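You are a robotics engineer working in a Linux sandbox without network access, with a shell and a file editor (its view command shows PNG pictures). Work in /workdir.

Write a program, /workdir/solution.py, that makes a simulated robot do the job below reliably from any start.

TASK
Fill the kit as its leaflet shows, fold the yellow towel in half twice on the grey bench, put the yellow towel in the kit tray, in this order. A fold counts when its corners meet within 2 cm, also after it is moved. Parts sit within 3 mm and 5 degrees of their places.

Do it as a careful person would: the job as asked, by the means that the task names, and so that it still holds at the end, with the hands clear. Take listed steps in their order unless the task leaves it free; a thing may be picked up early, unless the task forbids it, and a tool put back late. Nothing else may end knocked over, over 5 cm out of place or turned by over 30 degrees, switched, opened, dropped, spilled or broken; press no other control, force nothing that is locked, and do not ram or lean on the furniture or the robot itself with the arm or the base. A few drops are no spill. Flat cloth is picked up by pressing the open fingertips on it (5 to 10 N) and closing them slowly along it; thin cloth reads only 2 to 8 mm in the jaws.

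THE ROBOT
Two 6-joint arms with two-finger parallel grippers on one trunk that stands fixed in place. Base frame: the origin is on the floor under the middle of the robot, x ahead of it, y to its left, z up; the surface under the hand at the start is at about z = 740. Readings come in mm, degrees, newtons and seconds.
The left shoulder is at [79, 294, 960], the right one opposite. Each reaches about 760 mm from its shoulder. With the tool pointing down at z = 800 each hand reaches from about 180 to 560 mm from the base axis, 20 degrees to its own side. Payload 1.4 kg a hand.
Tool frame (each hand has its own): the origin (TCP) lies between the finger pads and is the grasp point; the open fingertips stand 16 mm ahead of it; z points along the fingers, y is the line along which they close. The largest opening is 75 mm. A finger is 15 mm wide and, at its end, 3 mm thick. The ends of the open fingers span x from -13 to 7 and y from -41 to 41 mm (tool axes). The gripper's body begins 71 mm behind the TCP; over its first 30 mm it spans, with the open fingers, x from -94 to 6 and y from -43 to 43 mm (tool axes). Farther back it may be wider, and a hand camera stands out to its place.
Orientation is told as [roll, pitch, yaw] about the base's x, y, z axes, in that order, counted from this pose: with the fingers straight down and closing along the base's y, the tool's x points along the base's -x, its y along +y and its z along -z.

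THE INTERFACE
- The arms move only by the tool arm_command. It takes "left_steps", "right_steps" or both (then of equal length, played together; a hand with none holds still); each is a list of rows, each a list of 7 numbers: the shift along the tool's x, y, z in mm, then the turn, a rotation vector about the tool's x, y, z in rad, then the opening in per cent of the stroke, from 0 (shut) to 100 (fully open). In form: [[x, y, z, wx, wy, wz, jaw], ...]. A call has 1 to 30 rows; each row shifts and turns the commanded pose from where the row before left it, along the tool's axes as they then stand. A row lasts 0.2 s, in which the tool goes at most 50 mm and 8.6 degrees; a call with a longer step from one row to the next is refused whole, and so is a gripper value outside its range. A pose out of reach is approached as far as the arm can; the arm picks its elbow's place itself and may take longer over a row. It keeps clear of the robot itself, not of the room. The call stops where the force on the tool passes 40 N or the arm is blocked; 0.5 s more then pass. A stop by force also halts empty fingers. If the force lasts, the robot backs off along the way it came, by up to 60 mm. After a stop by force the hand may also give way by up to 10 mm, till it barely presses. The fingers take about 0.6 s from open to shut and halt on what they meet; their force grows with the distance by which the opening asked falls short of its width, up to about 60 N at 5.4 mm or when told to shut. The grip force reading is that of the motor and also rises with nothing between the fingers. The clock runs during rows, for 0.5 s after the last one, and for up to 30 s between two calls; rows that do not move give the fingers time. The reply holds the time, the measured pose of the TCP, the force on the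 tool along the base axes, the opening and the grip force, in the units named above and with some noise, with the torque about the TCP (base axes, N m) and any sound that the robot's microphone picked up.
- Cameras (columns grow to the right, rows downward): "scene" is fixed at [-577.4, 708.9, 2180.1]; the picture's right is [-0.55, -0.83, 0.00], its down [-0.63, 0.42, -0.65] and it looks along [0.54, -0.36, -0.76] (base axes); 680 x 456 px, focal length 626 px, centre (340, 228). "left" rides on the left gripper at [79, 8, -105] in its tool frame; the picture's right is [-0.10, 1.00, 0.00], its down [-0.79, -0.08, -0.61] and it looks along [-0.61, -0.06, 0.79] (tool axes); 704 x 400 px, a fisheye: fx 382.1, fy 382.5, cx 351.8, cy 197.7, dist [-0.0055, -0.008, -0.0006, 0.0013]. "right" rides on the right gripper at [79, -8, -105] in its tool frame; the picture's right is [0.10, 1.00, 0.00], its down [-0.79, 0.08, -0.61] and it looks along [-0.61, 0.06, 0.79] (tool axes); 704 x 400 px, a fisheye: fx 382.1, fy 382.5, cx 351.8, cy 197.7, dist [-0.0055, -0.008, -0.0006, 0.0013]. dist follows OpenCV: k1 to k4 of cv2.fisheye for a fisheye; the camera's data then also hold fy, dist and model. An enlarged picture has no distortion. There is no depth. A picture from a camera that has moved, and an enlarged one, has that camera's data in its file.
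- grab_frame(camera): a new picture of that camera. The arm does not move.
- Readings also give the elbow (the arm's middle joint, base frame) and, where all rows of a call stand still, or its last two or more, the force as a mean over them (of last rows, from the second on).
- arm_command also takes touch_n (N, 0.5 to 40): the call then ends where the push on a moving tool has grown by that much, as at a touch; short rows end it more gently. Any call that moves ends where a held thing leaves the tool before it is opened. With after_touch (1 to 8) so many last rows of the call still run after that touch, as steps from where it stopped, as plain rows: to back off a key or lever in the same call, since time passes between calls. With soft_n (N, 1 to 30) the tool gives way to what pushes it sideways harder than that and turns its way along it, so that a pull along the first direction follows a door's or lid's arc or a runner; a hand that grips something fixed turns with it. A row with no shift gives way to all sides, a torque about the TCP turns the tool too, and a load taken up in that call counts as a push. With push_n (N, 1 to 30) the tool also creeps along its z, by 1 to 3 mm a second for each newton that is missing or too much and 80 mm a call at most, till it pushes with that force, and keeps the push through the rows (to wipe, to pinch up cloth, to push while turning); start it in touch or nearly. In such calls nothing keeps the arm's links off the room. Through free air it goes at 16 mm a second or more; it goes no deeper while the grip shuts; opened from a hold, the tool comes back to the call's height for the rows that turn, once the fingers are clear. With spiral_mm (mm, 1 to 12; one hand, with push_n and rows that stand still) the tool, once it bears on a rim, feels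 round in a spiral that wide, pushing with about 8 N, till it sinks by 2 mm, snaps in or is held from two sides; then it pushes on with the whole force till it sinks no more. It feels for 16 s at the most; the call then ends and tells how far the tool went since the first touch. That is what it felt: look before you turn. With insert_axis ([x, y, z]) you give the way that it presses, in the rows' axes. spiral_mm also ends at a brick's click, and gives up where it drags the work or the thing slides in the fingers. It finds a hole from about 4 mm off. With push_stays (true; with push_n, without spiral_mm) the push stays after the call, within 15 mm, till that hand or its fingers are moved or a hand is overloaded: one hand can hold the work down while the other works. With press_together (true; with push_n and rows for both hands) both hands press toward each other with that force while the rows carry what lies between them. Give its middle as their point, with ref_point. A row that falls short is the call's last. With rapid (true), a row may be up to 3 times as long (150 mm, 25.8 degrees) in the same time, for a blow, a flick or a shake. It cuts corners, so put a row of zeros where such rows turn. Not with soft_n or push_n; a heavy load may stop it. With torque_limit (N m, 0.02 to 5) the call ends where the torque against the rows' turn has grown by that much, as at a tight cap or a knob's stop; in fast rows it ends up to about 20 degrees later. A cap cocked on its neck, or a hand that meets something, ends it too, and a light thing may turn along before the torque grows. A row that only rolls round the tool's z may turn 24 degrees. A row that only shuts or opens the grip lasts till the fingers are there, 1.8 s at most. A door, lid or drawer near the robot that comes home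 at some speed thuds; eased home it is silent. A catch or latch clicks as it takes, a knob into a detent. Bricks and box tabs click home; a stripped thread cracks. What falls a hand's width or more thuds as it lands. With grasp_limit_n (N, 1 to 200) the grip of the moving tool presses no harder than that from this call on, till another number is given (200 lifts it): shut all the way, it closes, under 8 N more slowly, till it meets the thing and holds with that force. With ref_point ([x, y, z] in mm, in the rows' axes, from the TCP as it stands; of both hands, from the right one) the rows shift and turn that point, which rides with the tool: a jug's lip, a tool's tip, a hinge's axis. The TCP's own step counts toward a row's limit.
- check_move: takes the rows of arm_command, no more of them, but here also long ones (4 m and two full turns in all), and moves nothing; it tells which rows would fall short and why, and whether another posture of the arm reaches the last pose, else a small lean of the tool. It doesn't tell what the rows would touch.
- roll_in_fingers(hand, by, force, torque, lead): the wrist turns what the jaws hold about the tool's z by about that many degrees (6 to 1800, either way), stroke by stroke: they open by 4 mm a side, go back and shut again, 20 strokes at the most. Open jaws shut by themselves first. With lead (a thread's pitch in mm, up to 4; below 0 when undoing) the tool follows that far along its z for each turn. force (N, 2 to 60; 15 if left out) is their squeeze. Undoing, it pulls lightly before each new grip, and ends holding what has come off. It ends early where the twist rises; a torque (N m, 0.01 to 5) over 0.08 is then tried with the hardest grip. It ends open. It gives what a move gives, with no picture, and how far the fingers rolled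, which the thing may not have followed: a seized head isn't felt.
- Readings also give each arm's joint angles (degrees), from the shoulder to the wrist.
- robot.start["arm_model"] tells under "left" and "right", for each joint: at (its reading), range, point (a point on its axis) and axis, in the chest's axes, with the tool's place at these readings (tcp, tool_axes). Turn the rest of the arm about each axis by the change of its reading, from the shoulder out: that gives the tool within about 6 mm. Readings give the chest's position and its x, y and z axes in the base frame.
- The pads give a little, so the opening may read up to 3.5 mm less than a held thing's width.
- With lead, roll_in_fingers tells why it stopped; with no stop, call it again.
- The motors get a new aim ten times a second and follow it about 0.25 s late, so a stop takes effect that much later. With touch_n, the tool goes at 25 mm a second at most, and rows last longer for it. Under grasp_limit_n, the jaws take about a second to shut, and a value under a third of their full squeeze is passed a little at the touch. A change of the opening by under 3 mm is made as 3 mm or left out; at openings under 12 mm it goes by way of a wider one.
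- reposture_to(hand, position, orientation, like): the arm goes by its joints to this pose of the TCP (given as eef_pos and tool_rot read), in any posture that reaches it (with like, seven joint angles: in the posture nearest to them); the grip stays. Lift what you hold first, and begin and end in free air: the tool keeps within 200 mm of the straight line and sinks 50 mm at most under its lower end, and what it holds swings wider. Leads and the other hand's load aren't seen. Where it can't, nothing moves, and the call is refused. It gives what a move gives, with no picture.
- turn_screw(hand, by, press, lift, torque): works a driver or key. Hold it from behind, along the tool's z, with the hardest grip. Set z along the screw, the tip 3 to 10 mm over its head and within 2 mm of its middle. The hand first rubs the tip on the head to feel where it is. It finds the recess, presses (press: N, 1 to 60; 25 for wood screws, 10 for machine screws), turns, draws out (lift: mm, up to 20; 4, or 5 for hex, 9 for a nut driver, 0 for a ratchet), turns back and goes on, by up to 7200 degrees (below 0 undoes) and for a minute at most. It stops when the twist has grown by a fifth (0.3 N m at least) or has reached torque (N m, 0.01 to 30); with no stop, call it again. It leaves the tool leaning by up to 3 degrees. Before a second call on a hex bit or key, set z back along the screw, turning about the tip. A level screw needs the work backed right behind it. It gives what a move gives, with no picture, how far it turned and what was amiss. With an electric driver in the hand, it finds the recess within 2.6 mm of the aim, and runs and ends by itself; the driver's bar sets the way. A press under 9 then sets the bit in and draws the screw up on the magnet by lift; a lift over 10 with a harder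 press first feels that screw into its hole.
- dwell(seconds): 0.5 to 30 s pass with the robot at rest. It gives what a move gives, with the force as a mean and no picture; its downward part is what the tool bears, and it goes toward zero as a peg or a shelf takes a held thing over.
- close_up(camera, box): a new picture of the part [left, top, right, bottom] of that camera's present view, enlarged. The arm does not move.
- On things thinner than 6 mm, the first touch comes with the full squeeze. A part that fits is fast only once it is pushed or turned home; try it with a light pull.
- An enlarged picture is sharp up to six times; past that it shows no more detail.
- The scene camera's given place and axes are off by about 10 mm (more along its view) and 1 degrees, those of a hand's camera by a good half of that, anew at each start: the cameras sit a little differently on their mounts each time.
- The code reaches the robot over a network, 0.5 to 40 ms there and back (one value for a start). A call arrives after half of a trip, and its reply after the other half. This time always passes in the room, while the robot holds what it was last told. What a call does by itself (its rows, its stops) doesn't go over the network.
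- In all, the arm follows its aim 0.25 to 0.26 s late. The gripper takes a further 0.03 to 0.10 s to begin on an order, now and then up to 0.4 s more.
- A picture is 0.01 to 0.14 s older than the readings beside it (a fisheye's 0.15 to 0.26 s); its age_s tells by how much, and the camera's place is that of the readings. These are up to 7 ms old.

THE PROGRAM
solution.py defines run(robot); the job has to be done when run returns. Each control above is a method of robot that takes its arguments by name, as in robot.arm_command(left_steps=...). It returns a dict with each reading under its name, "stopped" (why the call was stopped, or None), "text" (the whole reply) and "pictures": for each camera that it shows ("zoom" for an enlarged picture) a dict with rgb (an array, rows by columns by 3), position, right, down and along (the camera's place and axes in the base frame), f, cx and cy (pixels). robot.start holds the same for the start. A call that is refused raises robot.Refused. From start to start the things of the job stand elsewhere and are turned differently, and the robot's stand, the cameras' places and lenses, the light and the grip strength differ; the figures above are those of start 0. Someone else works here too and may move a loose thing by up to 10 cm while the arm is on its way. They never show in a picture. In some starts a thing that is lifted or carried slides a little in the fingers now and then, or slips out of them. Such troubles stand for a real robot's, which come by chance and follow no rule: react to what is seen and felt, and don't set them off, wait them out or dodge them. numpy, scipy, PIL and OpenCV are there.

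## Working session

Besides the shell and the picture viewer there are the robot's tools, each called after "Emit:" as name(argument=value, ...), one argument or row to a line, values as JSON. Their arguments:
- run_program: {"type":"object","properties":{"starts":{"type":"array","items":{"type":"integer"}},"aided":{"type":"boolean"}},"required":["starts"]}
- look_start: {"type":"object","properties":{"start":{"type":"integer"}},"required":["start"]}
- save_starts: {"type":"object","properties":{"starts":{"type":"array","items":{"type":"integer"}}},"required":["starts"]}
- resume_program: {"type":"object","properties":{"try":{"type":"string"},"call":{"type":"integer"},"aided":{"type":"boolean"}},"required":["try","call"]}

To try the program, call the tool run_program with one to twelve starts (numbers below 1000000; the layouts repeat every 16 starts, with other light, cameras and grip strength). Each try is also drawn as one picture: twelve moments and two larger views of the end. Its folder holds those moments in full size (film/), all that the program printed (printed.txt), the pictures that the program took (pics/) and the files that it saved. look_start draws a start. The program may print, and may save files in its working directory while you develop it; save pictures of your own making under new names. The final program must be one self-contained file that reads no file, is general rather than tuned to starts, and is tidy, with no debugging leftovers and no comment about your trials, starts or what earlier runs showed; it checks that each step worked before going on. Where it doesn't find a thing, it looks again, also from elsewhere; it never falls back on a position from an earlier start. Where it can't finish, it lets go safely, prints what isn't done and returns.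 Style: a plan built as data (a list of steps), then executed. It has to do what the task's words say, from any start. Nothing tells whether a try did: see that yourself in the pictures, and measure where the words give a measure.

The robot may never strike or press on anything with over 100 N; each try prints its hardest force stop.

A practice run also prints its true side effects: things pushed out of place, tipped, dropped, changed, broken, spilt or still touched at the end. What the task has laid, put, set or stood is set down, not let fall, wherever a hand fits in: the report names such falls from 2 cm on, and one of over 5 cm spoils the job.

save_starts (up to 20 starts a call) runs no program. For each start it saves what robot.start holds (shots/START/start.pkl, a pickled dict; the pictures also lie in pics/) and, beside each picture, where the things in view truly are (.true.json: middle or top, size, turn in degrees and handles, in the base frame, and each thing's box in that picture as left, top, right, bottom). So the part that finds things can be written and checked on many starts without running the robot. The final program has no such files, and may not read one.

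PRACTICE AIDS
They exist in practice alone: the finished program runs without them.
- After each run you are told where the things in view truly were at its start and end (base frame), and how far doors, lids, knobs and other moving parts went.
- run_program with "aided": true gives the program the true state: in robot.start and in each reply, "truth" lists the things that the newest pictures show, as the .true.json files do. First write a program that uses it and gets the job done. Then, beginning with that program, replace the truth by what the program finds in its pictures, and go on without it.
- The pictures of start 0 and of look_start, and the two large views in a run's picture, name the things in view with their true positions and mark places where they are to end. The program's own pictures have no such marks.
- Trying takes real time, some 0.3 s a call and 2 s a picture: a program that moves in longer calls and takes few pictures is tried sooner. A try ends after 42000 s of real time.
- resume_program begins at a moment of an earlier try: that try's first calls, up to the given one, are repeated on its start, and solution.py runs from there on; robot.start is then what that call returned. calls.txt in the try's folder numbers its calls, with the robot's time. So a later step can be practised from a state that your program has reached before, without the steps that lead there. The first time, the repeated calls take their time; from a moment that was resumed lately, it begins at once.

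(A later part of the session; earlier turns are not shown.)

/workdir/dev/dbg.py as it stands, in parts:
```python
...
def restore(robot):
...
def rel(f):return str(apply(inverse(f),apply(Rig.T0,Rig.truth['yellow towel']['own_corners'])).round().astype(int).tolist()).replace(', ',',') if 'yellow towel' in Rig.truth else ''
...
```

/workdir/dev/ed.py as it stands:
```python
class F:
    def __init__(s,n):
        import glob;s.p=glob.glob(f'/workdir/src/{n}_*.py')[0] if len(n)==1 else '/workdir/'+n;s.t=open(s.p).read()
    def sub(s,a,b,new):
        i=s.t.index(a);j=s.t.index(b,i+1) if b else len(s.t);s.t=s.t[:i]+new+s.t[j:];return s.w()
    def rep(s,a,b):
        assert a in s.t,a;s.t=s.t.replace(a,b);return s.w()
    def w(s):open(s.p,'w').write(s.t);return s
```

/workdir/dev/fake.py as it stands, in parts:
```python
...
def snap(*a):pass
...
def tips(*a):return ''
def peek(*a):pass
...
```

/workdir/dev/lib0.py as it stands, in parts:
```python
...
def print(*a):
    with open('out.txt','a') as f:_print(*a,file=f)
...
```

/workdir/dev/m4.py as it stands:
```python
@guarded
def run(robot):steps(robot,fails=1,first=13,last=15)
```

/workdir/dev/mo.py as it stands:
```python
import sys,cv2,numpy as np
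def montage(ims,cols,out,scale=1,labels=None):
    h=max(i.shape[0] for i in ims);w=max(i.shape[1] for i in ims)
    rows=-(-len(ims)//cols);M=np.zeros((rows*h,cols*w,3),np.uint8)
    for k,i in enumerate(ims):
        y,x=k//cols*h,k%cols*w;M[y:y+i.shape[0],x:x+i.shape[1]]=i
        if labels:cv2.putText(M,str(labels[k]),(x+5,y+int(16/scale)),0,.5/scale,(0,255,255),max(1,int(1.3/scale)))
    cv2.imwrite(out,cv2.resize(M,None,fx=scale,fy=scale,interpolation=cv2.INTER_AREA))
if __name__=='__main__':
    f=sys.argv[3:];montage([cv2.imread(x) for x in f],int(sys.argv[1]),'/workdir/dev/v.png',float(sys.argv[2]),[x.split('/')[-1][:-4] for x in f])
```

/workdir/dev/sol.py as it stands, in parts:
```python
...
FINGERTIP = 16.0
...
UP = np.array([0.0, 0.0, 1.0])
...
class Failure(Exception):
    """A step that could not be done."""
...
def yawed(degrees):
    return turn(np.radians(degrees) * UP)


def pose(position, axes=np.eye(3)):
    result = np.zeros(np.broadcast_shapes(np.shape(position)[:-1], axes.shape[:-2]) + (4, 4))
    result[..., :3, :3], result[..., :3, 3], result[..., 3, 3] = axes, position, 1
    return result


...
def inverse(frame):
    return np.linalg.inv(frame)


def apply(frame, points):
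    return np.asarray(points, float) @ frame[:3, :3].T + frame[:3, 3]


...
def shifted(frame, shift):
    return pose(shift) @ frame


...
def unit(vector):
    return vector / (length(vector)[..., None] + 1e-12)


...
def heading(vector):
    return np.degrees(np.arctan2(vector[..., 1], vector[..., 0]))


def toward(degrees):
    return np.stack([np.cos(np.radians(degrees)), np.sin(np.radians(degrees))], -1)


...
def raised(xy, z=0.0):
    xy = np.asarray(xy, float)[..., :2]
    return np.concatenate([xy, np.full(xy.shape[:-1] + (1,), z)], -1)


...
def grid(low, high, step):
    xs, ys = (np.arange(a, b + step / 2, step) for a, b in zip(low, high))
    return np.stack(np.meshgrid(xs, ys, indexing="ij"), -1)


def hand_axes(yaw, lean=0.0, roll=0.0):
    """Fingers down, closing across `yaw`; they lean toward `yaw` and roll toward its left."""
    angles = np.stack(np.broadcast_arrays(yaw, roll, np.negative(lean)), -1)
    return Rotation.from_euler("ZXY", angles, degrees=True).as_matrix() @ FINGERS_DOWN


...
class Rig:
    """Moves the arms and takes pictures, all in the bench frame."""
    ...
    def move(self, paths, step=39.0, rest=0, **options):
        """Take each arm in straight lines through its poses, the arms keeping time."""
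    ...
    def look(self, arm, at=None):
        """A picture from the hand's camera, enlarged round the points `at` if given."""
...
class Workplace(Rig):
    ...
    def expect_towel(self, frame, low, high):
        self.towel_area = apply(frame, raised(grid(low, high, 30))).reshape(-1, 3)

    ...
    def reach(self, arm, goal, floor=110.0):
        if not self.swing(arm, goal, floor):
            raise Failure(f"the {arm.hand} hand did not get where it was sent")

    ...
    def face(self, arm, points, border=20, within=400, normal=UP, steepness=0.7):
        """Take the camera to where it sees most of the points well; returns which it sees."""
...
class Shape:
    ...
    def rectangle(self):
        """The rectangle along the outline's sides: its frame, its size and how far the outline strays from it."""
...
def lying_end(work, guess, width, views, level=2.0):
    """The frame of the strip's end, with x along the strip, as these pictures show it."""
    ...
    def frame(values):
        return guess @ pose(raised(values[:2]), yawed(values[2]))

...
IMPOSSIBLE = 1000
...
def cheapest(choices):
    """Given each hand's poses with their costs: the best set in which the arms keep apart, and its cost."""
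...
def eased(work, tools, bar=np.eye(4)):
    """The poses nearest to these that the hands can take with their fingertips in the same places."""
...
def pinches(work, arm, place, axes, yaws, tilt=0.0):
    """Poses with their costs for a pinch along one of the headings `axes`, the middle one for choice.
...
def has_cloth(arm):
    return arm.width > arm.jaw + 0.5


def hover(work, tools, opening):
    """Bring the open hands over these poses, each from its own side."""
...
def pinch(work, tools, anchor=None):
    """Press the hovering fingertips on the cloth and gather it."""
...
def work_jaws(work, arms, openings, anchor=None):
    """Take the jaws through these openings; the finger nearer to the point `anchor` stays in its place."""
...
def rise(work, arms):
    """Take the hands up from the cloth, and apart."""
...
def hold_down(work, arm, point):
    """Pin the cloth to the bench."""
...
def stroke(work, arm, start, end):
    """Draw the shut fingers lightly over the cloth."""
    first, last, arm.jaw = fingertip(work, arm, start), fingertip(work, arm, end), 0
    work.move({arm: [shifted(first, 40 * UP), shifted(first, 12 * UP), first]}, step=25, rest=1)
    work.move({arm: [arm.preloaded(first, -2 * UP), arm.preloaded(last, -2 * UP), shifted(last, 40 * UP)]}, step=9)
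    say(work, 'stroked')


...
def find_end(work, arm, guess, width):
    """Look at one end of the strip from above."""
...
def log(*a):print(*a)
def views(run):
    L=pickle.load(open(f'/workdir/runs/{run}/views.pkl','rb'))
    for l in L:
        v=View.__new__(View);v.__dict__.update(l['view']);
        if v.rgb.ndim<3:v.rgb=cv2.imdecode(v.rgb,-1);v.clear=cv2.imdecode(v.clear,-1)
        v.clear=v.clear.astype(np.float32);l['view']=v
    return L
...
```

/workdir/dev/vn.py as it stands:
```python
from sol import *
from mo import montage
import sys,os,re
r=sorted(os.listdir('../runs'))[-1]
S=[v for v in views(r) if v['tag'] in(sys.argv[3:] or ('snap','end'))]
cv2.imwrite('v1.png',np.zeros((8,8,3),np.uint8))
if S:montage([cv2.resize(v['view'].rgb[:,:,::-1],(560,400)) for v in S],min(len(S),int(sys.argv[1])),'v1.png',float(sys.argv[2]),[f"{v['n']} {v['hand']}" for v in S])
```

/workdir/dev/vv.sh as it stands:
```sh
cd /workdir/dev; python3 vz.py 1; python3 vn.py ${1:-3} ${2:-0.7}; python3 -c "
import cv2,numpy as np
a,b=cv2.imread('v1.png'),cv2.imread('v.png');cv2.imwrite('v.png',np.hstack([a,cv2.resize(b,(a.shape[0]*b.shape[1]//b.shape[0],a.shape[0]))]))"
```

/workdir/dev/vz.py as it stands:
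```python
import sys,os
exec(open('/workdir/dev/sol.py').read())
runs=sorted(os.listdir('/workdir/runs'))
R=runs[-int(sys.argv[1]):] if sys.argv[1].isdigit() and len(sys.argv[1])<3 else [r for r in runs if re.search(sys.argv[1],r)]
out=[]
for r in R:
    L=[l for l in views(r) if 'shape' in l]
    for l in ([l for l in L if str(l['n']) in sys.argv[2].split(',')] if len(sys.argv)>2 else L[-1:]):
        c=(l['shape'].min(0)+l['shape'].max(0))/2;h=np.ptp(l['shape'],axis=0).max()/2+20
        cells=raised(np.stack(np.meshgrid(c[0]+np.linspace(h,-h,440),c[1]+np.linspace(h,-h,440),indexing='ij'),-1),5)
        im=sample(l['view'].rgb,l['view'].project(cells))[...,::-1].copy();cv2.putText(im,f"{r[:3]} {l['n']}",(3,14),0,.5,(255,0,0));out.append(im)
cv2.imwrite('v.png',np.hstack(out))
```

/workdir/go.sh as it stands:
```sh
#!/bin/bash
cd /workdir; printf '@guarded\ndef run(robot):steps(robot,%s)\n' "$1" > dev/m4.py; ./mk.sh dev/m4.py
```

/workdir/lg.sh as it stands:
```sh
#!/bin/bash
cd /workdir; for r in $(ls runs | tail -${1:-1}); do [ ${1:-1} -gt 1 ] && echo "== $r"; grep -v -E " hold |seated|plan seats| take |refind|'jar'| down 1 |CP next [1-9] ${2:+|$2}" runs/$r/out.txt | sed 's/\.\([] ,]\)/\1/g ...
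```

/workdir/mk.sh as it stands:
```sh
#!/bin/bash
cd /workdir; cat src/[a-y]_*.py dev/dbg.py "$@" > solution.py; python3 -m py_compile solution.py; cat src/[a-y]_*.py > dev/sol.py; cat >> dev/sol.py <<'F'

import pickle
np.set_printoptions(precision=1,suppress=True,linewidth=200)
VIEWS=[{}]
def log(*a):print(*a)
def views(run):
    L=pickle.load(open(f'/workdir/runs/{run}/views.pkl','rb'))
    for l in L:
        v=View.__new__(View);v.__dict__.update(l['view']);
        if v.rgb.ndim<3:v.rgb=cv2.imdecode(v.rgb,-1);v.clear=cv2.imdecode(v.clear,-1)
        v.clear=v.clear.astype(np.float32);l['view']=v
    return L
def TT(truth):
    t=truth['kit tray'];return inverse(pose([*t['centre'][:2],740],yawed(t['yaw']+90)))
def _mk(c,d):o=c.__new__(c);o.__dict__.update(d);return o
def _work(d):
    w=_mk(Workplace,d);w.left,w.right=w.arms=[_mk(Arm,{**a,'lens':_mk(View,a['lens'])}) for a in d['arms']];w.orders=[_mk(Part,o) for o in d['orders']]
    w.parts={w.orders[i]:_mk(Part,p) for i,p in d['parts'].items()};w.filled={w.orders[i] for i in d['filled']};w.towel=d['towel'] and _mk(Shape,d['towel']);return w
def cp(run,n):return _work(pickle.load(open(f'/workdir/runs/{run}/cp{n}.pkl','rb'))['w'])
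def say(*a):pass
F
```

```bash
cd /workdir; ./lg.sh 1 "left the tool" 220; cd dev; ./vv.sh 3 0.6
```

```text
382: lying end [-1.7 2.7 -1] 7557 0.27 0.00 [63.7 -44.3 0]
382: [[335,-69,3],[339,-73,1],[2,-80,1],[1,-68,3]]
382: crease 37.77 ['left', -91, 20, 'right', -1, 0]
391: shut 2.8, 3 53.8, 204 [[47,278,3],[51,283,1],[67,-49,1],[53,-16,7]]
391: [[8, -43, 3], [-525, 164, 204]] [[322,-136,3],[327,-139,1],[-5,-159,1],[28,-144,7]]
392: raised 2.6, 56 53.8, 204 [[47,277,3],[51,283,1],[78,-49,1],[23,-28,2]]
398: taken 2.6, 56 2.3, 29 [[47,277,3],[50,283,1],[44,-41,1],[33,15,7]]
398: [[14, -55, 56], [42, -98, 29]] [[321,-136,3],[327,-138,1],[3,-136,1],[59,-124,7]]
400: alone 29.6, 144 2.3, 29 [[46,276,3],[50,283,1],[44,-41,1],[33,16,4]]
400: [[110, -53, 144], [42, -98, 29]] [[320,-135,3],[327,-138,1],[3,-136,1],[60,-124,4]]
404: lying end [13.9 -33.4 9.8] 7417 0.20 0.00 [-121.8 169.3 0]
404: [[10,74,3],[3,78,1],[316,33,3],[265,34,20]]
411: over 0.0, 2 2.3, 13 [[28,185,4],[32,191,1],[25,115,15],[5,56,3]]
411: [[15, -37, 2], [30, 16, 13]] [[9,73,4],[3,78,1],[77,58,15],[132,29,3]]
417: risen 0.0, 118 47.8, 78 [[28,184,3],[32,191,1],[31,205,16],[5,55,3]]
418: [[10,73,3],[3,78,1],[-11,79,16],[133,29,3]]
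419: CP next 14 fold_again t 913.7 150
423: shape 0.24 [-31 107] 8 [164 148] 17 [9, 2, 0, 3] [[28,184,3],[32,191,1],[31,205,16],[5,55,3]]
423: FAIL check the second fold the towel's corners do not meet
424: CP next 10 check_fold t 929.2 159
424: real time 159
```

View /workdir/dev/v.png

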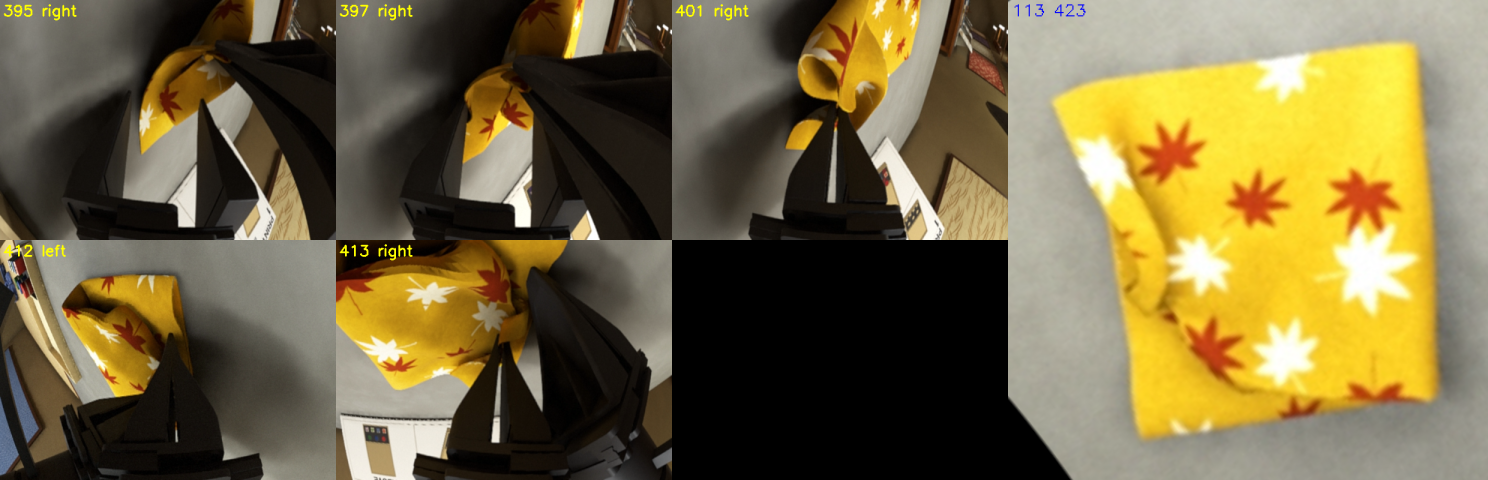

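```bash
cd /workdir; cp -r src src_face; cp src_pull/*.py src/; cd dev; cat > e1.py <<'E'
from ed import F
F('i').rep('def fold_again','''def find_end(work, arm, guess, width):
    """Look at one end of the strip from above."""
    work.tag = 'ends'
    area = apply(guess, raised(grid([-30, -100], [30, 100], 20))).reshape(-1, 3)
    work.face(arm, area)
    end = lying_end(work, guess, width, [work.look(arm)])
    log(rel(end))
    return end


def fold_again''')
E
python3 e1.py; cat > m5.py <<'E'
@guarded
def run(robot):
    w,k=restore(robot);Rig.k=0
    frame,(width,depth),_=w.towel.rectangle();yaw=heading(frame[:3,0])
    for arm,s in ((w.left,1),(w.right,-1)):
        guess=frame@pose([0,s*depth/2,0],yawed(-90*s))
        for g in (20,27,34):
            op=g+16
            tools,cost=cheapest({arm:pinches(w,arm,apply(guess,[g-op/2,s*10,0]),yaw-90*s,yaw,3)})
            hover(w,tools,op);w.tag=''
            hem=lying_end(w,guess,width,[w.look(arm)]);log('G',g,rel(hem),round(-57*tools[arm][2,0]))
            t=hem@inverse(guess)@tools[arm]
            try:pinch(w,{arm:t},frame[:3,3])
            except Failure as e:log(e)
            log(tips(w,hem)[s<0])
            low=arm.tool
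            w.move({arm:[shifted(low,12*hem[:3,0]+60*UP)]},step=10,rest=2);log('up',arm.width,rel(hem));snap(w,arm,70)
            w.move({arm:[shifted(low,4*UP)]},step=10,rest=1)
            work_jaws(w,[arm],[12,24,36,50,50],frame[:3,3])
            w.move({arm:[shifted(t,55*UP)]},step=10,rest=1);log('after',rel(hem));snap(w,arm,70)
E
cd ..; ./mk.sh dev/m5.py
```

```text
(no output)
```

Emit:
resume_program(
  try="100_start0",
  call=377,
  aided=true,
)

```text
start 0: the program ran to its end; ended at 944 s after 86 calls; force stops 0; side effects: none; picture: runs/114_start0/film.png
truly, at the start (base frame, mm): red plum stamp middle [372.0, -189.0, 760.0], turned 6.0 degrees; blue wave stamp middle [398.0, -303.0, 760.0], turned 167.0 degrees; green pine stamp middle [606.0, -168.0, 760.0], turned 37.0 degrees; purple iris stamp middle [316.0, -292.0, 760.0], turned 147.0 degrees; red ink jar middle [464.0, -340.0, 760.0], turned 137.0 degrees; blue ink jar middle [444.0, -231.0, 760.0], turned 59.0 degrees; green ink jar middle [509.0, -223.0, 760.0], turned 87.0 degrees; yellow towel middle [476.0, 320.0, 761.0], its own corners [[503.0, 335.0, 741.0], [512.0, 238.0, 748.0], [498.0, 262.0, 789.0], [377.0, 364.0, 741.0]], 28% lying open; grey bench top [585.0, 180.0, 740.0], turned 90.0 degrees; kit tray top [499.0, -5.0, 745.0], turned 90.0 degrees; kit tray middle [445.0, -5.0, 753.0], turned -90.0 degrees
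truly, at the end (base frame, mm): red plum stamp middle [316.0, -224.0, 765.0], turned -91.0 degrees; blue wave stamp middle [315.0, -276.0, 765.0], turned -91.0 degrees; green pine stamp middle [314.0, -328.0, 765.0], turned -91.0 degrees; purple iris stamp middle [312.0, -380.0, 765.0], turned -91.0 degrees; red ink jar middle [367.0, -239.0, 765.0], turned -121.0 degrees; blue ink jar middle [366.0, -303.0, 765.0], turned 56.0 degrees; green ink jar middle [363.0, -367.0, 765.0], turned 115.0 degrees; yellow towel middle [433.0, 139.0, 745.0], its own corners [[512.0, 274.0, 742.0], [496.0, 269.0, 741.0], [485.0, -16.0, 741.0], [482.0, 37.0, 756.0]], 45% lying open; grey bench top [585.0, 180.0, 740.0], turned 90.0 degrees; kit tray top [504.0, -306.0, 745.0], turned 89.0 degrees; kit tray middle [450.0, -305.0, 753.0], turned -91.0 degrees; kit leaflet middle [786.0, 47.0, 873.0], turned -83.0 degrees
```

```bash
cd /workdir; ./lg.sh 1 "left the tool|lying|shut" 220; cd dev; python3 vn.py 4 0.6
```

```text
380: G 20 [[7,74,3],[4,78,1],[340,67,1],[341,55,3]] 0
385: [35 8 2]
386: up 1.9 [[57,70,72],[30,79,1],[340,67,1],[341,55,3]]
390: after [[-8,75,11],[-9,85,1],[325,67,1],[326,56,3]]
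394: G 27 [[5,69,11],[3,79,1],[338,73,1],[339,62,3]] 0
399: [44 12 2]
400: up 2.8 [[55,78,46],[29,23,10],[335,74,1],[336,62,3]]
404: after [[28,76,15],[23,38,1],[335,74,1],[336,62,3]]
408: G 34 [[7,64,15],[9,26,1],[309,120,1],[312,108,3]] 0
413: [49 17 2]
414: up 3.4 [[64,65,59],[71,54,40],[309,120,1],[312,108,3]]
418: after [[11,65,8],[19,51,1],[309,120,1],[312,108,3]]
423: G 20 [[304,-81,8],[299,-66,1],[1,-76,1],[0,-64,3]] 0
428: [32 -10 2]
429: up 3.2 [[304,-81,8],[299,-66,1],[37,-65,76],[43,-63,78]]
433: after [[304,-82,7],[299,-66,1],[-13,-61,1],[22,-62,3]]
437: G 27 [[312,-34,7],[304,-19,1],[-3,-76,1],[32,-70,3]] 0
443: [36 -6 2]
444: up 1.9 [[312,-34,2],[304,-19,1],[37,-74,62],[65,-63,23]]
448: after [[312,-34,2],[304,-19,1],[3,-65,1],[69,-59,11]]
452: G 34 [[300,-17,2],[291,-3,1],[-4,-74,1],[61,-62,11]] 0
457: [41 -10 1]
458: up 2.2 [[300,-17,2],[291,-3,1],[32,-78,55],[84,-55,17]]
462: after [[300,-17,2],[291,-3,1],[13,-67,1],[64,-50,16]]
463: real time 267
```

View /workdir/dev/v1.png

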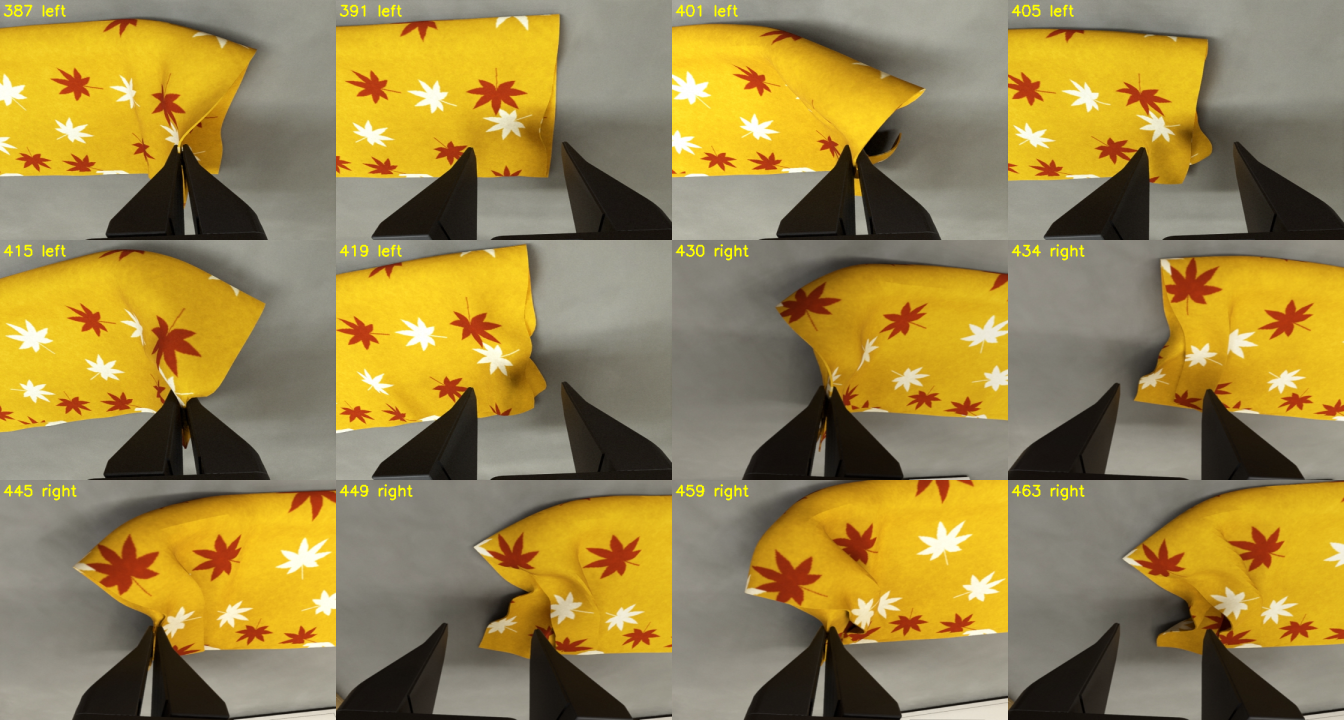

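```bash
cd /workdir; ls src_ridge; grep -n "^def " src_ridge/i_fold.py src_ridge/h_cloth.py | cut -d: -f3- | tr '\n' ' '; echo; awk '/^def fold/,/^def check/' src_ridge/i_fold.py | head -70; for r in runs/09[3-9]* runs/10[0-5]*; do echo "== $r"; grep -E "shut|SPREAD|FAIL" $r/out.txt | cut -c1-130 | (head -2; tail -1); done
```

```text
a_base.py
b_tray.py
c_cell.py
d_parts.py
e_leaflet.py
f_kit.py
g_towel.py
h_cloth.py
i_fold.py
j_plan.py
def folding_place(work, aside=0.0): def slide_tray(work, goal): def make_room(work): def trail_out(work): def hang_out(work, tools): def edge_grips(work): def middle_grips(work): def is_flat(shape): def spread_towel(work): def fold_once(work): def fold_again(work): def check_fold(work, parts): def stow_towel(work): def check_tray(work): def fetch_tray(work): def tip_pose(place, axes): def hand_room(work, arm, tools, opening=20.0): def cheapest(choices): def crowding(room): def eased(work, tools, bar=np.eye(4)): def pinches(work, arm, place, axis, yaws, play=0, tilt=0.0): def plan_pinch(work, places, axis, play=0, tilt=0.0, alike=False): def has_cloth(arm): def pinch(work, tools, opening, pinned=np.zeros(3)): def work_jaws(work, arms, openings, pinned): def take_near_end(work, depth): def scoop(work, side): 
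def folding_place(work, aside=0.0):
    """The middle of the stretch of bench that both hands reach best.

    With `aside` = 1, it lies as far left as suits the left hand at its far side and the right at its near side.
    """
    x, y = (work.left.shoulder + work.right.shoulder)[:2] / 2
    middle = max(BENCH[0, 0] + 40, x + 205) + TOWEL_SIDE / 2
    return np.array([middle, max(y + aside * 0.42 * (middle - x), 50)])


def slide_tray(work, goal):
    """Take the tray by its side wall and slide it to this pose."""
    arm, wall = work.right, np.array([-15, TRAY_WALL / 2 - TRAY_HALF[1], 11])
    work.park(work.left)
    for _ in range(4):
        refind_tray(work, arm)
        distance, angle = gap(work.tray, goal)
        if distance < 12 and angle < 5:
            return
        leans = np.arange(-20, 45, 4)
        grips = tip_pose(wall, hand_axes(0, leans))
        room = np.min([hand_room(work, arm, tray @ grips, 30) for tray in (work.tray, goal)], 0)
        grip = grips[np.argmax(np.minimum(room, 1) - 0.01 * abs(leans))]
        arm.jaw = 30
        work.swing(arm, shifted(work.tray @ grip, 35 * UP))
        work.move({arm: [work.tray @ grip]}, step=10)
        work.set_jaws({arm: 0}, grasp_limit_n=40)
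        if arm.width > TRAY_WALL / 3:
            work.move({arm: [goal @ grip]}, step=12, rest=1)
            work.settle({arm: goal @ grip}, 4)
            work.bear_down([arm], 0)
            work.tray = levelled(arm.tool @ inverse(grip))
        work.set_jaws({arm: 30})
        work.move({arm: [shifted(arm.tool, 50 * UP)]}, step=15)
    raise Failure("the tray would not slide")


def make_room(work):
    """Slide the tray to the right, out of the way of the towel."""
    y = np.clip(folding_place(work)[1] - 400, BENCH[0, 1] + TRAY_HALF[1] + 25, 0)
    slide_tray(work, pose([0, y, 0]))


def trail_out(work):
    """Lift the towel by one corner, or failing that anywhere, and trail it out across the bench."""
    shape = work.towel
    corners = sorted(shape.corners(), key=lambda corner: corner.doubt + work.random.uniform())
    spots = [(corner.tip + 16 * toward(corner.inward), corner.inward) for corner in corners]
    spots += [(0.7 * point + 0.3 * shape.points.mean(0), 90) for point in shape.points[::30]]
    tools = next(filter(None, (plan_pinch(work, [place], axis, 40) for place, axis in spots)), None)
    if tools is None:
        raise Failure("the towel cannot be reached")
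    log('trail', [(a.hand, t[:2, 3]) for a, t in tools.items()])
    pinch(work, tools, 50)
    hanger = Hanger(work, tools, 90)
    hanger.go([at_height(hanger.frame, 180)])
    hanger.lay(pose(raised(folding_place(work) + [-40, -110]), yawed(90)), 1.3 * TOWEL_SIDE)


def hang_out(work, tools):
    """Lift the towel by two spots of its rim, stretch it and lay it down toward the robot."""
    middle = folding_place(work, 0.4)
    pinch(work, tools, 50)
    hanger = Hanger(work, tools, 0)
    hanger.go([at_height(hanger.frame, 120), pose(raised(middle + [40, 0], TOWEL_SIDE + 30))])
    if hanger.loaded:
        hanger.tighten()
    end = pose(raised(middle + [15 - TOWEL_SIDE / 2, 0]))
    hanger.lay(end, TOWEL_SIDE - 25, work.leaflet_room(end[:3, 3]) / np.cos(np.radians(LEAFLET_LEAN)) - 15)

== runs/093_start0
356: shut 2.5, 2 2.5, 2 [[130,197,1],[-180,235,10],[-179,-101,1],[130,-59,1]]
== runs/094_start0
356: shut 2.4, 2 2.8, 2 [[133,196,1],[-180,235,10],[-179,-101,1],[130,-61,1]]
380: shut 53.8, 202 2.8, 2 [[66,196,3],[73,195,1],[75,-144,1],[71,-133,3]]
== runs/095_start0
356: shut 2.6, 2 2.3, 2 [[130,199,1],[-180,235,10],[-179,-101,1],[130,-62,1]]
383: shut 53.8, 201 2.8, 4 [[48,206,5],[71,200,1],[73,-137,1],[70,-127,4]]
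== runs/096_start0
357: shut 2.8, 2 2.6, 2 [[133,183,1],[-175,235,10],[-177,-102,1],[128,-47,1]]
388: shut 53.8, 201 6.1, 1 [[6,184,6],[1,201,1],[152,-101,1],[120,-96,3]]
== runs/097_start0
382: shut 3.5, -1 53.8, 207 [[72,183,5],[69,183,1],[83,-137,1],[80,-129,4]]
389: left diag 0 [[-5,0,3],[0,0,1]] shut 3.5 [[-6,-9,5],[-9,-9,1]] up 3.5 [[-14,-16,46],[-17,-16,42]] off [[-4,-9,8],[-8,-10,1]]
== runs/098_start0
389: shut 3.1, 0 2.5, 2 [[75,183,3],[80,182,1],[72,-136,1],[62,-129,2]]
393: hung 2.8, 338 2.5, 337 [190,13,25] [[-25,37,2],[-29,7,311],[-20,10,317]] SPREAD 318
== runs/099_start0
356: shut 2.3, 2 2.5, 3 [[130,196,1],[-180,235,10],[-179,-101,1],[130,-58,1]]
378: FAIL check the first fold the towel's corners do not meet
== runs/100_start0
356: shut 2.6, 2 2.8, 2 [[131,197,1],[-180,235,10],[-180,-101,1],[130,-62,1]]
376: FAIL check the first fold the towel's corners do not meet
== runs/101_start0
390: shut 3.2, 0 2.5, 1 [[61,276,3],[67,279,1],[54,-36,1],[44,-27,2]]
392: hung 2.8, 338 2.4, 330 [113,130,26] [[-27,8,14],[16,-23,309],[19,-14,315]] SPREAD 316
== runs/102_start0
387: shut 3.8, 0 2.4, 2 [[75,181,3],[80,182,1],[73,-137,2],[60,-128,3]]
390: over 3.4, 34 2.3, 29 [80,179,1] [[-5,0,2],[-24,-36,20],[-32,-32,31]] SPREAD 55
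== runs/103_start0
433: risen 0.0, 107 0.0, 59 [82,157,1] [[-4,0,2],[-28,-54,6],[-25,-14,15]] SPREAD 61
438: shape 0.23 [-10. 100.] -10 [158. 146.] 10 [2, 5, 4, 5] [82,157,1] [[-4,0,2],[-28,-54,6],[-25,-14,15]] SPREAD 61
== runs/104_start0
434: risen 0.0, 113 0.0, 59 [82,180,1] [[-5,0,2],[-10,44,3],[-13,49,4]] SPREAD 51
439: shape 0.28 [-3. 136.] -2 [159. 183.] 8 [6, 3, 7, 0] [82,180,1] [[-5,0,2],[-10,44,3],[-13,49,4]] SPREAD 51
== runs/105_start0
384: shut 2.8, 0 2.2, 2 [[74,185,4],[80,185,1],[70,-132,8],[65,-128,12]]
402: stroked 0.0, 44 0.0, 2 [77,183,1] [[-35,34,0],[-5,1,2],[-32,19,8]] SPREAD 49
```

```bash
cd /workdir/dev; cat > e1.py <<'E'
from ed import F
f=F('i');t=f.t;i=t.index('def fold_again');a,b=t[:i],t[i:]
b=b.replace("    log(tips(work, end), rel(end))\n","    log(tips(work, end), rel(end))\n    peek(work, frame[:3, 3] + [0, 60, 0], 130)\n    snap(work, right, 90)\n").replace("    log(tips(work, hem), rel(hem))\n","    log(tips(work, hem), rel(hem))\n    snap(work, right, 90)\n").replace("        log(rel(end))\n","        log(rel(end))\n        snap(work, right, 90)\n")
f.t=a+b;f.w()
E
python3 e1.py; cd ..; ./go.sh 'fails=1,first=13,last=15'
```

```text
(no output)
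```

Emit:
resume_program(
  try="100_start0",
  call=377,
  aided=true,
)

```text
start 0: the program ran to its end; ended at 918 s after 53 calls; force stops 0; side effects: none; picture: runs/115_start0/film.png
truly, at the start (base frame, mm): red plum stamp middle [372.0, -189.0, 760.0], turned 6.0 degrees; blue wave stamp middle [398.0, -303.0, 760.0], turned 167.0 degrees; green pine stamp middle [606.0, -168.0, 760.0], turned 37.0 degrees; purple iris stamp middle [316.0, -292.0, 760.0], turned 147.0 degrees; red ink jar middle [464.0, -340.0, 760.0], turned 137.0 degrees; blue ink jar middle [444.0, -231.0, 760.0], turned 59.0 degrees; green ink jar middle [509.0, -223.0, 760.0], turned 87.0 degrees; yellow towel middle [476.0, 320.0, 761.0], its own corners [[503.0, 335.0, 741.0], [512.0, 238.0, 748.0], [498.0, 262.0, 789.0], [377.0, 364.0, 741.0]], 28% lying open; grey bench top [585.0, 180.0, 740.0], turned 90.0 degrees; kit tray top [499.0, -5.0, 745.0], turned 90.0 degrees; kit tray middle [445.0, -5.0, 753.0], turned -90.0 degrees
truly, at the end (base frame, mm): red plum stamp middle [316.0, -224.0, 765.0], turned -91.0 degrees; blue wave stamp middle [315.0, -276.0, 765.0], turned -91.0 degrees; green pine stamp middle [314.0, -328.0, 765.0], turned -91.0 degrees; purple iris stamp middle [312.0, -380.0, 765.0], turned -91.0 degrees; red ink jar middle [367.0, -239.0, 765.0], turned -121.0 degrees; blue ink jar middle [366.0, -303.0, 765.0], turned 56.0 degrees; green ink jar middle [363.0, -367.0, 765.0], turned 115.0 degrees; yellow towel middle [439.0, 217.0, 747.0], its own corners [[497.0, 294.0, 742.0], [503.0, 293.0, 741.0], [519.0, 293.0, 741.0], [492.0, 297.0, 746.0]], 25% lying open; grey bench top [585.0, 180.0, 740.0], turned 90.0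 degrees; kit tray top [504.0, -306.0, 745.0], turned 89.0 degrees; kit tray middle [450.0, -305.0, 753.0], turned -91.0 degrees; kit leaflet middle [786.0, 47.0, 873.0], turned -83.0 degrees
```

```bash
cd /workdir; ./lg.sh 1 "left the tool|lying|stroked|risen" 220; cd dev; python3 vn.py 4 0.65
```

```text
383: [[4,65,3],[1,69,1],[337,62,1],[338,50,3]]
385: [[334,-63,3],[338,-67,1],[1,-77,1],[0,-65,3]]
394: shut 0.0, 3 3.4, 1 [[58,289,3],[63,292,1],[47,8,19],[47,8,23]]
394: [[315, 16, 3], [57, -9, 1]] [[332,-63,3],[335,-68,1],[50,-57,19],[50,-57,23]]
399: over 0.0, 3 3.4, 15 [[54,298,3],[58,302,1],[34,230,58],[32,229,59]]
399: [[18, -14, 3], [51, 14, 15]] [[-3,61,3],[-7,65,1],[65,39,58],[65,37,59]]
403: [[18, -14, 3], [69, 12, 58]] [[-1,63,3],[-3,67,1],[7,55,19],[-6,42,19]]
410: [[-1, -13, 50], [128, 9, 2]] [[0,64,3],[-1,68,1],[10,57,19],[-5,43,19]]
414: [[-1,64,3],[0,69,1],[3,76,10],[-18,57,7]]
417: [[-1,60,4],[0,66,1],[13,84,7],[-4,56,9]]
420: [[-4,59,2],[-3,65,1],[-2,81,2],[-7,54,5]]
425: CP next 14 fold_again t 903.3 152
429: shape 0.24 [-10 218] 0 [158 157] 9 [11, 2, -1, 2] [58,298,1] [[16,0,0],[-6,1,1],[-11,4,5]] SPREAD 28
430: CP next 15 check_fold t 918.1 160
430: real time 160
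```

View /workdir/dev/v1.png

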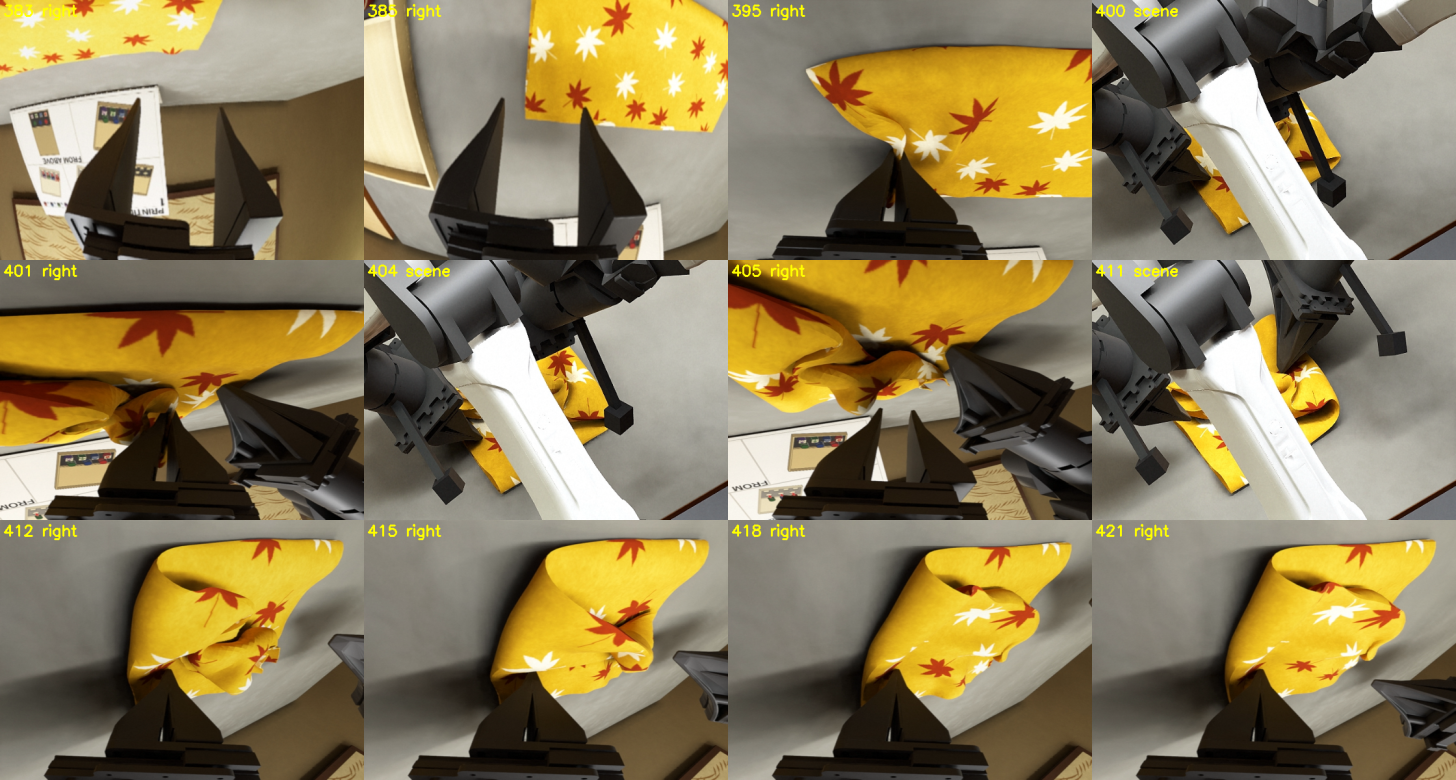

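```bash
cd /workdir; for r in 098 101 102 105; do echo == $r; grep -v -E "left the tool|CP|real|lying" runs/${r}_start0/out.txt | cut -c1-150 | tail -9; done; cd dev; python3 - <<'E'
from sol import *
from mo import montage
S=[(r,v) for r in ('102_start0','105_start0','101_start0') for v in views(r) if v['tag'] in('snap','end')]
print([(r[:3],v['n']) for r,v in S])
S=S[:12]
montage([cv2.resize(v['view'].rgb[:,:,::-1],(560,400)) for r,v in S],4,'v1.png',.62,[f"{r[:3]} {v['n']} {v['hand']}" for r,v in S])
E
```

```text
== 098
394: over 2.8, 265 2.5, 262 [[108,78,1],[115,63,6],[42,122,269],[32,119,263]]
396: [[19,-77,1],[2,-74,6],[93,-48,269],[96,-38,263]]
404: [[-113., -71., 66.], [-21., 34., 18.]] [[-20,-91,1],[-32,-84,3],[-121,-65,65],[-114,-60,64]]
406: REACH ['left hand o: row 13 row 13: joint 4 at its end 1 is at the shoulder; short by 5.0 mm and 1.0 degrees']
407: [[-24,-81,1],[-34,-71,1],[-45,-136,1],[-28,-141,11]]
408: REACH ['left hand o: row 3 row 3: joint 4 at its end 1 is at the shoulder; short by 5.0 mm and 1.0 degrees']
408: [[-24,-81,1],[-34,-71,1],[-45,-136,1],[-28,-141,11]]
413: RESYNC 31.90, 5.32
418: shape 0.17 [83. 55.] 14 [203. 91.] 18 [21, 20, 10, 5] [[136,45,1],[133,31,1],[193,59,1],[187,76,11]]
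== 101
390: [[16., -58., -0.], [18., 65., 1.]] [[320,-68,3],[323,-74,1],[8,-66,1],[17,-56,2]]
392: hung 2.8, 338 2.4, 330 [113,130,26] [[-27,8,14],[16,-23,309],[19,-14,315]] SPREAD 316
392: [[37,-95,40],[12,-82,26],[-3,-64,341],[1,-56,335]]
394: over 2.8, 20 2.4, 17 [[-8,99,1],[43,62,3],[-42,79,19],[-47,69,20]]
396: [[33,-76,1],[-9,-29,3],[71,-63,19],[78,-54,20]]
401: [[14., -56., 6.], [17., 65., 7.]] [[5,-80,1],[-45,-41,3],[10,-60,5],[18,-51,7]]
404: risen 42.1, 65 42.0, 64 [[12,107,1],[74,69,6],[11,82,3],[7,77,6]]
411: shape 0.27 [-20. 0.] 18 [186. 156.] 26 [10, 22, 23, 29] [[12,107,1],[74,69,6],[11,82,3],[7,77,6]]
411: FAIL check the second fold the towel's corners do not meet
== 102
388: top 3.4, 131 2.3, 130 [[75,179,3],[80,179,1],[58,30,120],[49,35,128]]
388: [[11,77,3],[11,82,1],[159,59,120],[154,50,128]]
390: over 3.4, 34 2.3, 29 [80,179,1] [[-5,0,2],[-24,-36,20],[-32,-32,31]] SPREAD 55
393: [[2,76,3],[2,81,1],[39,58,21],[35,50,32]]
396: [[21., 51., 13.], [14., -66., 12.]] [[3,76,8],[2,82,1],[29,55,3],[23,52,12]]
398: [[4,79,3],[5,85,1],[49,56,6],[37,41,18]]
399: risen 29.8, 80 29.8, 65 [84,176,1] [[-6,0,2],[-29,-45,6],[-28,-10,13]] SPREAD 54
400: [[5,79,3],[5,85,1],[51,58,7],[16,58,14]]
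404: shape 0.22 [-3. 113.] -5 [158. 142.] 14 [1, 6, 4, 5] [84,176,1] [[-6,0,2],[-29,-45,6],[-28,-10,13]] SPREAD 54
== 105
391: [[70., 55., 11.], [59., -63., 14.]] [[2,75,4],[2,80,1],[72,64,5],[68,63,12]]
394: risen 29.8, 79 30.2, 79 [[71,185,3],[77,184,1],[56,105,20],[53,106,22]]
402: stroked 0.0, 44 0.0, 2 [77,183,1] [[-35,34,0],[-5,1,2],[-32,19,8]] SPREAD 49
404: stroked 0.0, 44 0.0, 2 [77,183,1] [[-33,34,0],[-5,1,2],[-30,17,10]] SPREAD 47
406: stroked 0.0, 44 0.0, 2 [74,185,1] [[-34,38,0],[-5,4,3],[-24,9,5]] SPREAD 51
408: risen 0.0, 102 0.0, 72 [74,185,1] [[-34,38,0],[-5,4,2],[-24,9,5]] SPREAD 51
409: [[-3,69,3],[1,74,1],[-8,50,6],[-37,40,1]]
413: shape 0.28 [-10. 113.] 8 [159. 185.] 13 [11, 8, 10, 12] [74,185,1] [[-34,38,0],[-5,4,2],[-24,9,5]] SPREAD 51
413: FAIL check the second fold the towel's corners do not meet
[('102', 379), ('102', 380), ('102', 389), ('102', 391), ('102', 392), ('102', 393), ('102', 397), ('102', 401), ('105', 379), ('105', 380), ('105', 387), ('105', 388), ('101', 381), ('101', 382), ('101', 395), ('101', 396)]
```

View /workdir/dev/v1.png

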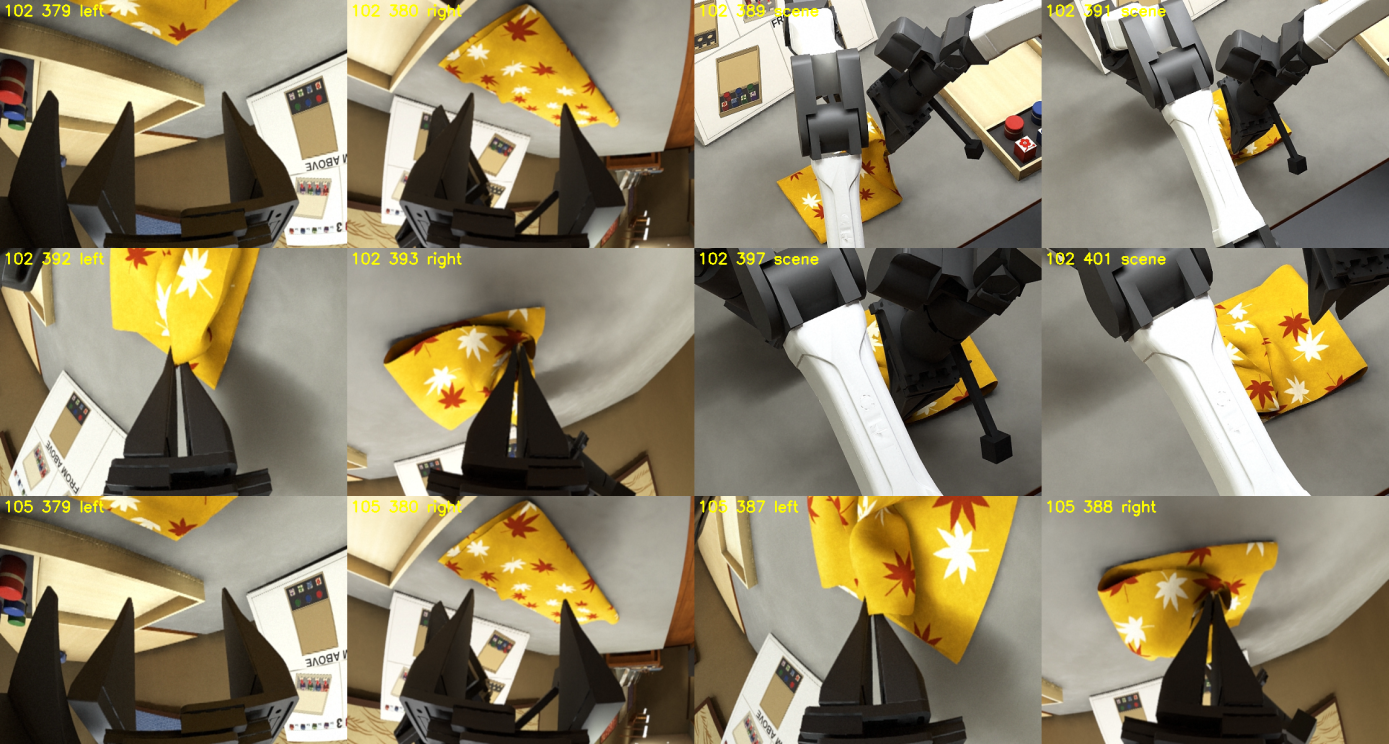

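```bash
cd /workdir/dev; sed -i 's/440/340/g' vz.py; python3 vz.py '^10[4689]'; cp v.png v1.png; python3 vz.py '^107' 407; python3 -c "
import cv2,numpy as np
cv2.imwrite('v.png',np.hstack([cv2.imread('v1.png'),cv2.imread('v.png')]))"
```

```text
(no output)
```

View /workdir/dev/v.png

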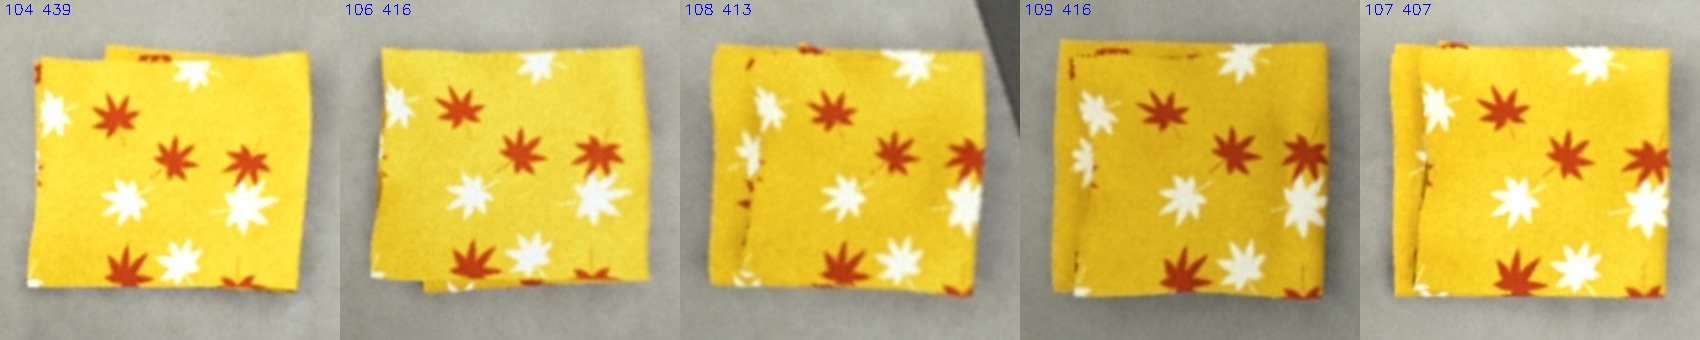

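```bash
cd /workdir/dev; cat > e1.py <<'E'
from ed import F
F('i').sub('def find_end','def check_fold','''def swing_end(work, end, landing, height, angles):
    """Carry the held end on an arc round the strip's middle; at the angle 0 it lands at this place in the other end's frame."""
    half, tools = work.towel_size[1], []
    for angle in angles:
        along, up = toward(angle)
        place = [half - (half - landing[0]) * along, landing[1], 10 + (height - 10) * up]
        tools.append(end @ pose(place, hand_axes(90, 8 + angle / 15, angle / 4 - 45)) @ pose(-FINGERTIP * UP))
    work.move({work.left: [eased(work, {work.left: tool})[work.left] for tool in tools]}, 15, 2)
    if not has_cloth(work.left):
        raise Failure("the towel slipped from the fingers")


def centre_crease(work, end, landing, height):
    """Swing the held end anew till the crease halves the strip; returns the frame of the end that lies on the bench."""
    (left, right), (width, half) = work.arms, work.towel_size
    right.jaw = 0
    work.reach(right, eased(work, {right: end @ pose([half + 150, -70, 150], hand_axes(110, -5, 22))})[right])
    for last_look in (False, False, False, True):
        work.tag = 'snap'
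        views = [work.look(right)]
        hem = lying_end(work, end, width, views)
        crease = lying_end(work, hem @ pose([half, 0, 0], yawed(180)), width, views, 5)
        near, far = apply(inverse(end), [hem[:3, 3], crease[:3, 3]])[:, 0]
        end, short = end @ pose([near, 0, 0]), 2 * (far - near - half) + CREASE_LOOP
        log('short', short, height, tips(work, end)[0], left.width, rel(end))
        if abs(short) < 6 or last_look:
            return end
        landing[0] = min(landing[0], apply(inverse(end) @ left.tool, FINGERTIP * UP)[0] - short)
        height += short / 2
        angles = np.arange(20, 95 if short > 0 else 130, 18)
        swing_end(work, end, landing, height, [*angles, *angles[::-1], 0])


def fold_again(work):
    """Turn the doubled towel's right end over onto its left end with the left hand, and stroke it flat."""
    (left, right), (frame, (width, depth), _) = work.arms, work.towel.rectangle()
    end, guess = (frame @ pose([0, side * depth / 2, 0], yawed(-90 * side)) for side in (1, -1))
    yaw, line = heading(frame[:3, 0]), 15
    tools, cost = cheapest({left: pinches(work, left, apply(guess, [16, -line, 0]), yaw + 90, yaw, 3)})
    if cost >= IMPOSSIBLE:
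        raise Failure("the towel's right end cannot be reached")
    hover(work, tools, 60)
    work.tag = 'snap'
    hem = lying_end(work, guess, width, [work.look(left)])
    pinch(work, {left: shifted(tools[left], apply(hem - guess, [0, -line, 0]))}, frame[:3, 3])
    log(tips(work, hem)[0], rel(hem))
    work.expect_towel(end, [-30, -width / 2 - 30], [200, width / 2 + 30])
    work.towel_size = np.array([width, depth / 2])
    landing = apply(inverse(hem) @ left.tool, FINGERTIP * UP) * [1, -1, 1]
    height = depth / 2 - landing[0] - 17
    swing_end(work, end, landing, height, range(160, -1, -20))
    end = centre_crease(work, end, landing, height)
    pin = apply(end, [depth / 2 - 28, line, 0])
    hold_down(work, right, pin)
    work_jaws(work, [left], [12, 18, 18], end[:3, 3] - 500 * UP)
    work.move({left: [shifted(left.tool, x * end[:3, 0] + z * UP) for x, z in ((-45, 18), (-50, 50))]}, step=10)
    log(rel(end))
    snap(work, right, 90)
    for goal in apply(end, [[-20, line, 0], [-15, 20 - width / 2, 0], [-15, width / 2 - 14, 0]]):
        stroke(work, left, pin + 45 * unit(goal - pin), goal)
        log(rel(end))
    rise(work, work.arms)


''').sub("# The upper half of the second","\n\ndef ahead","# The cloth that the loop of the second fold's crease takes up.\nCREASE_LOOP = 14.0\n")
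E
python3 e1.py; cd ..; ./go.sh 'fails=1,first=13,last=15'
```

```text
(no output)
```

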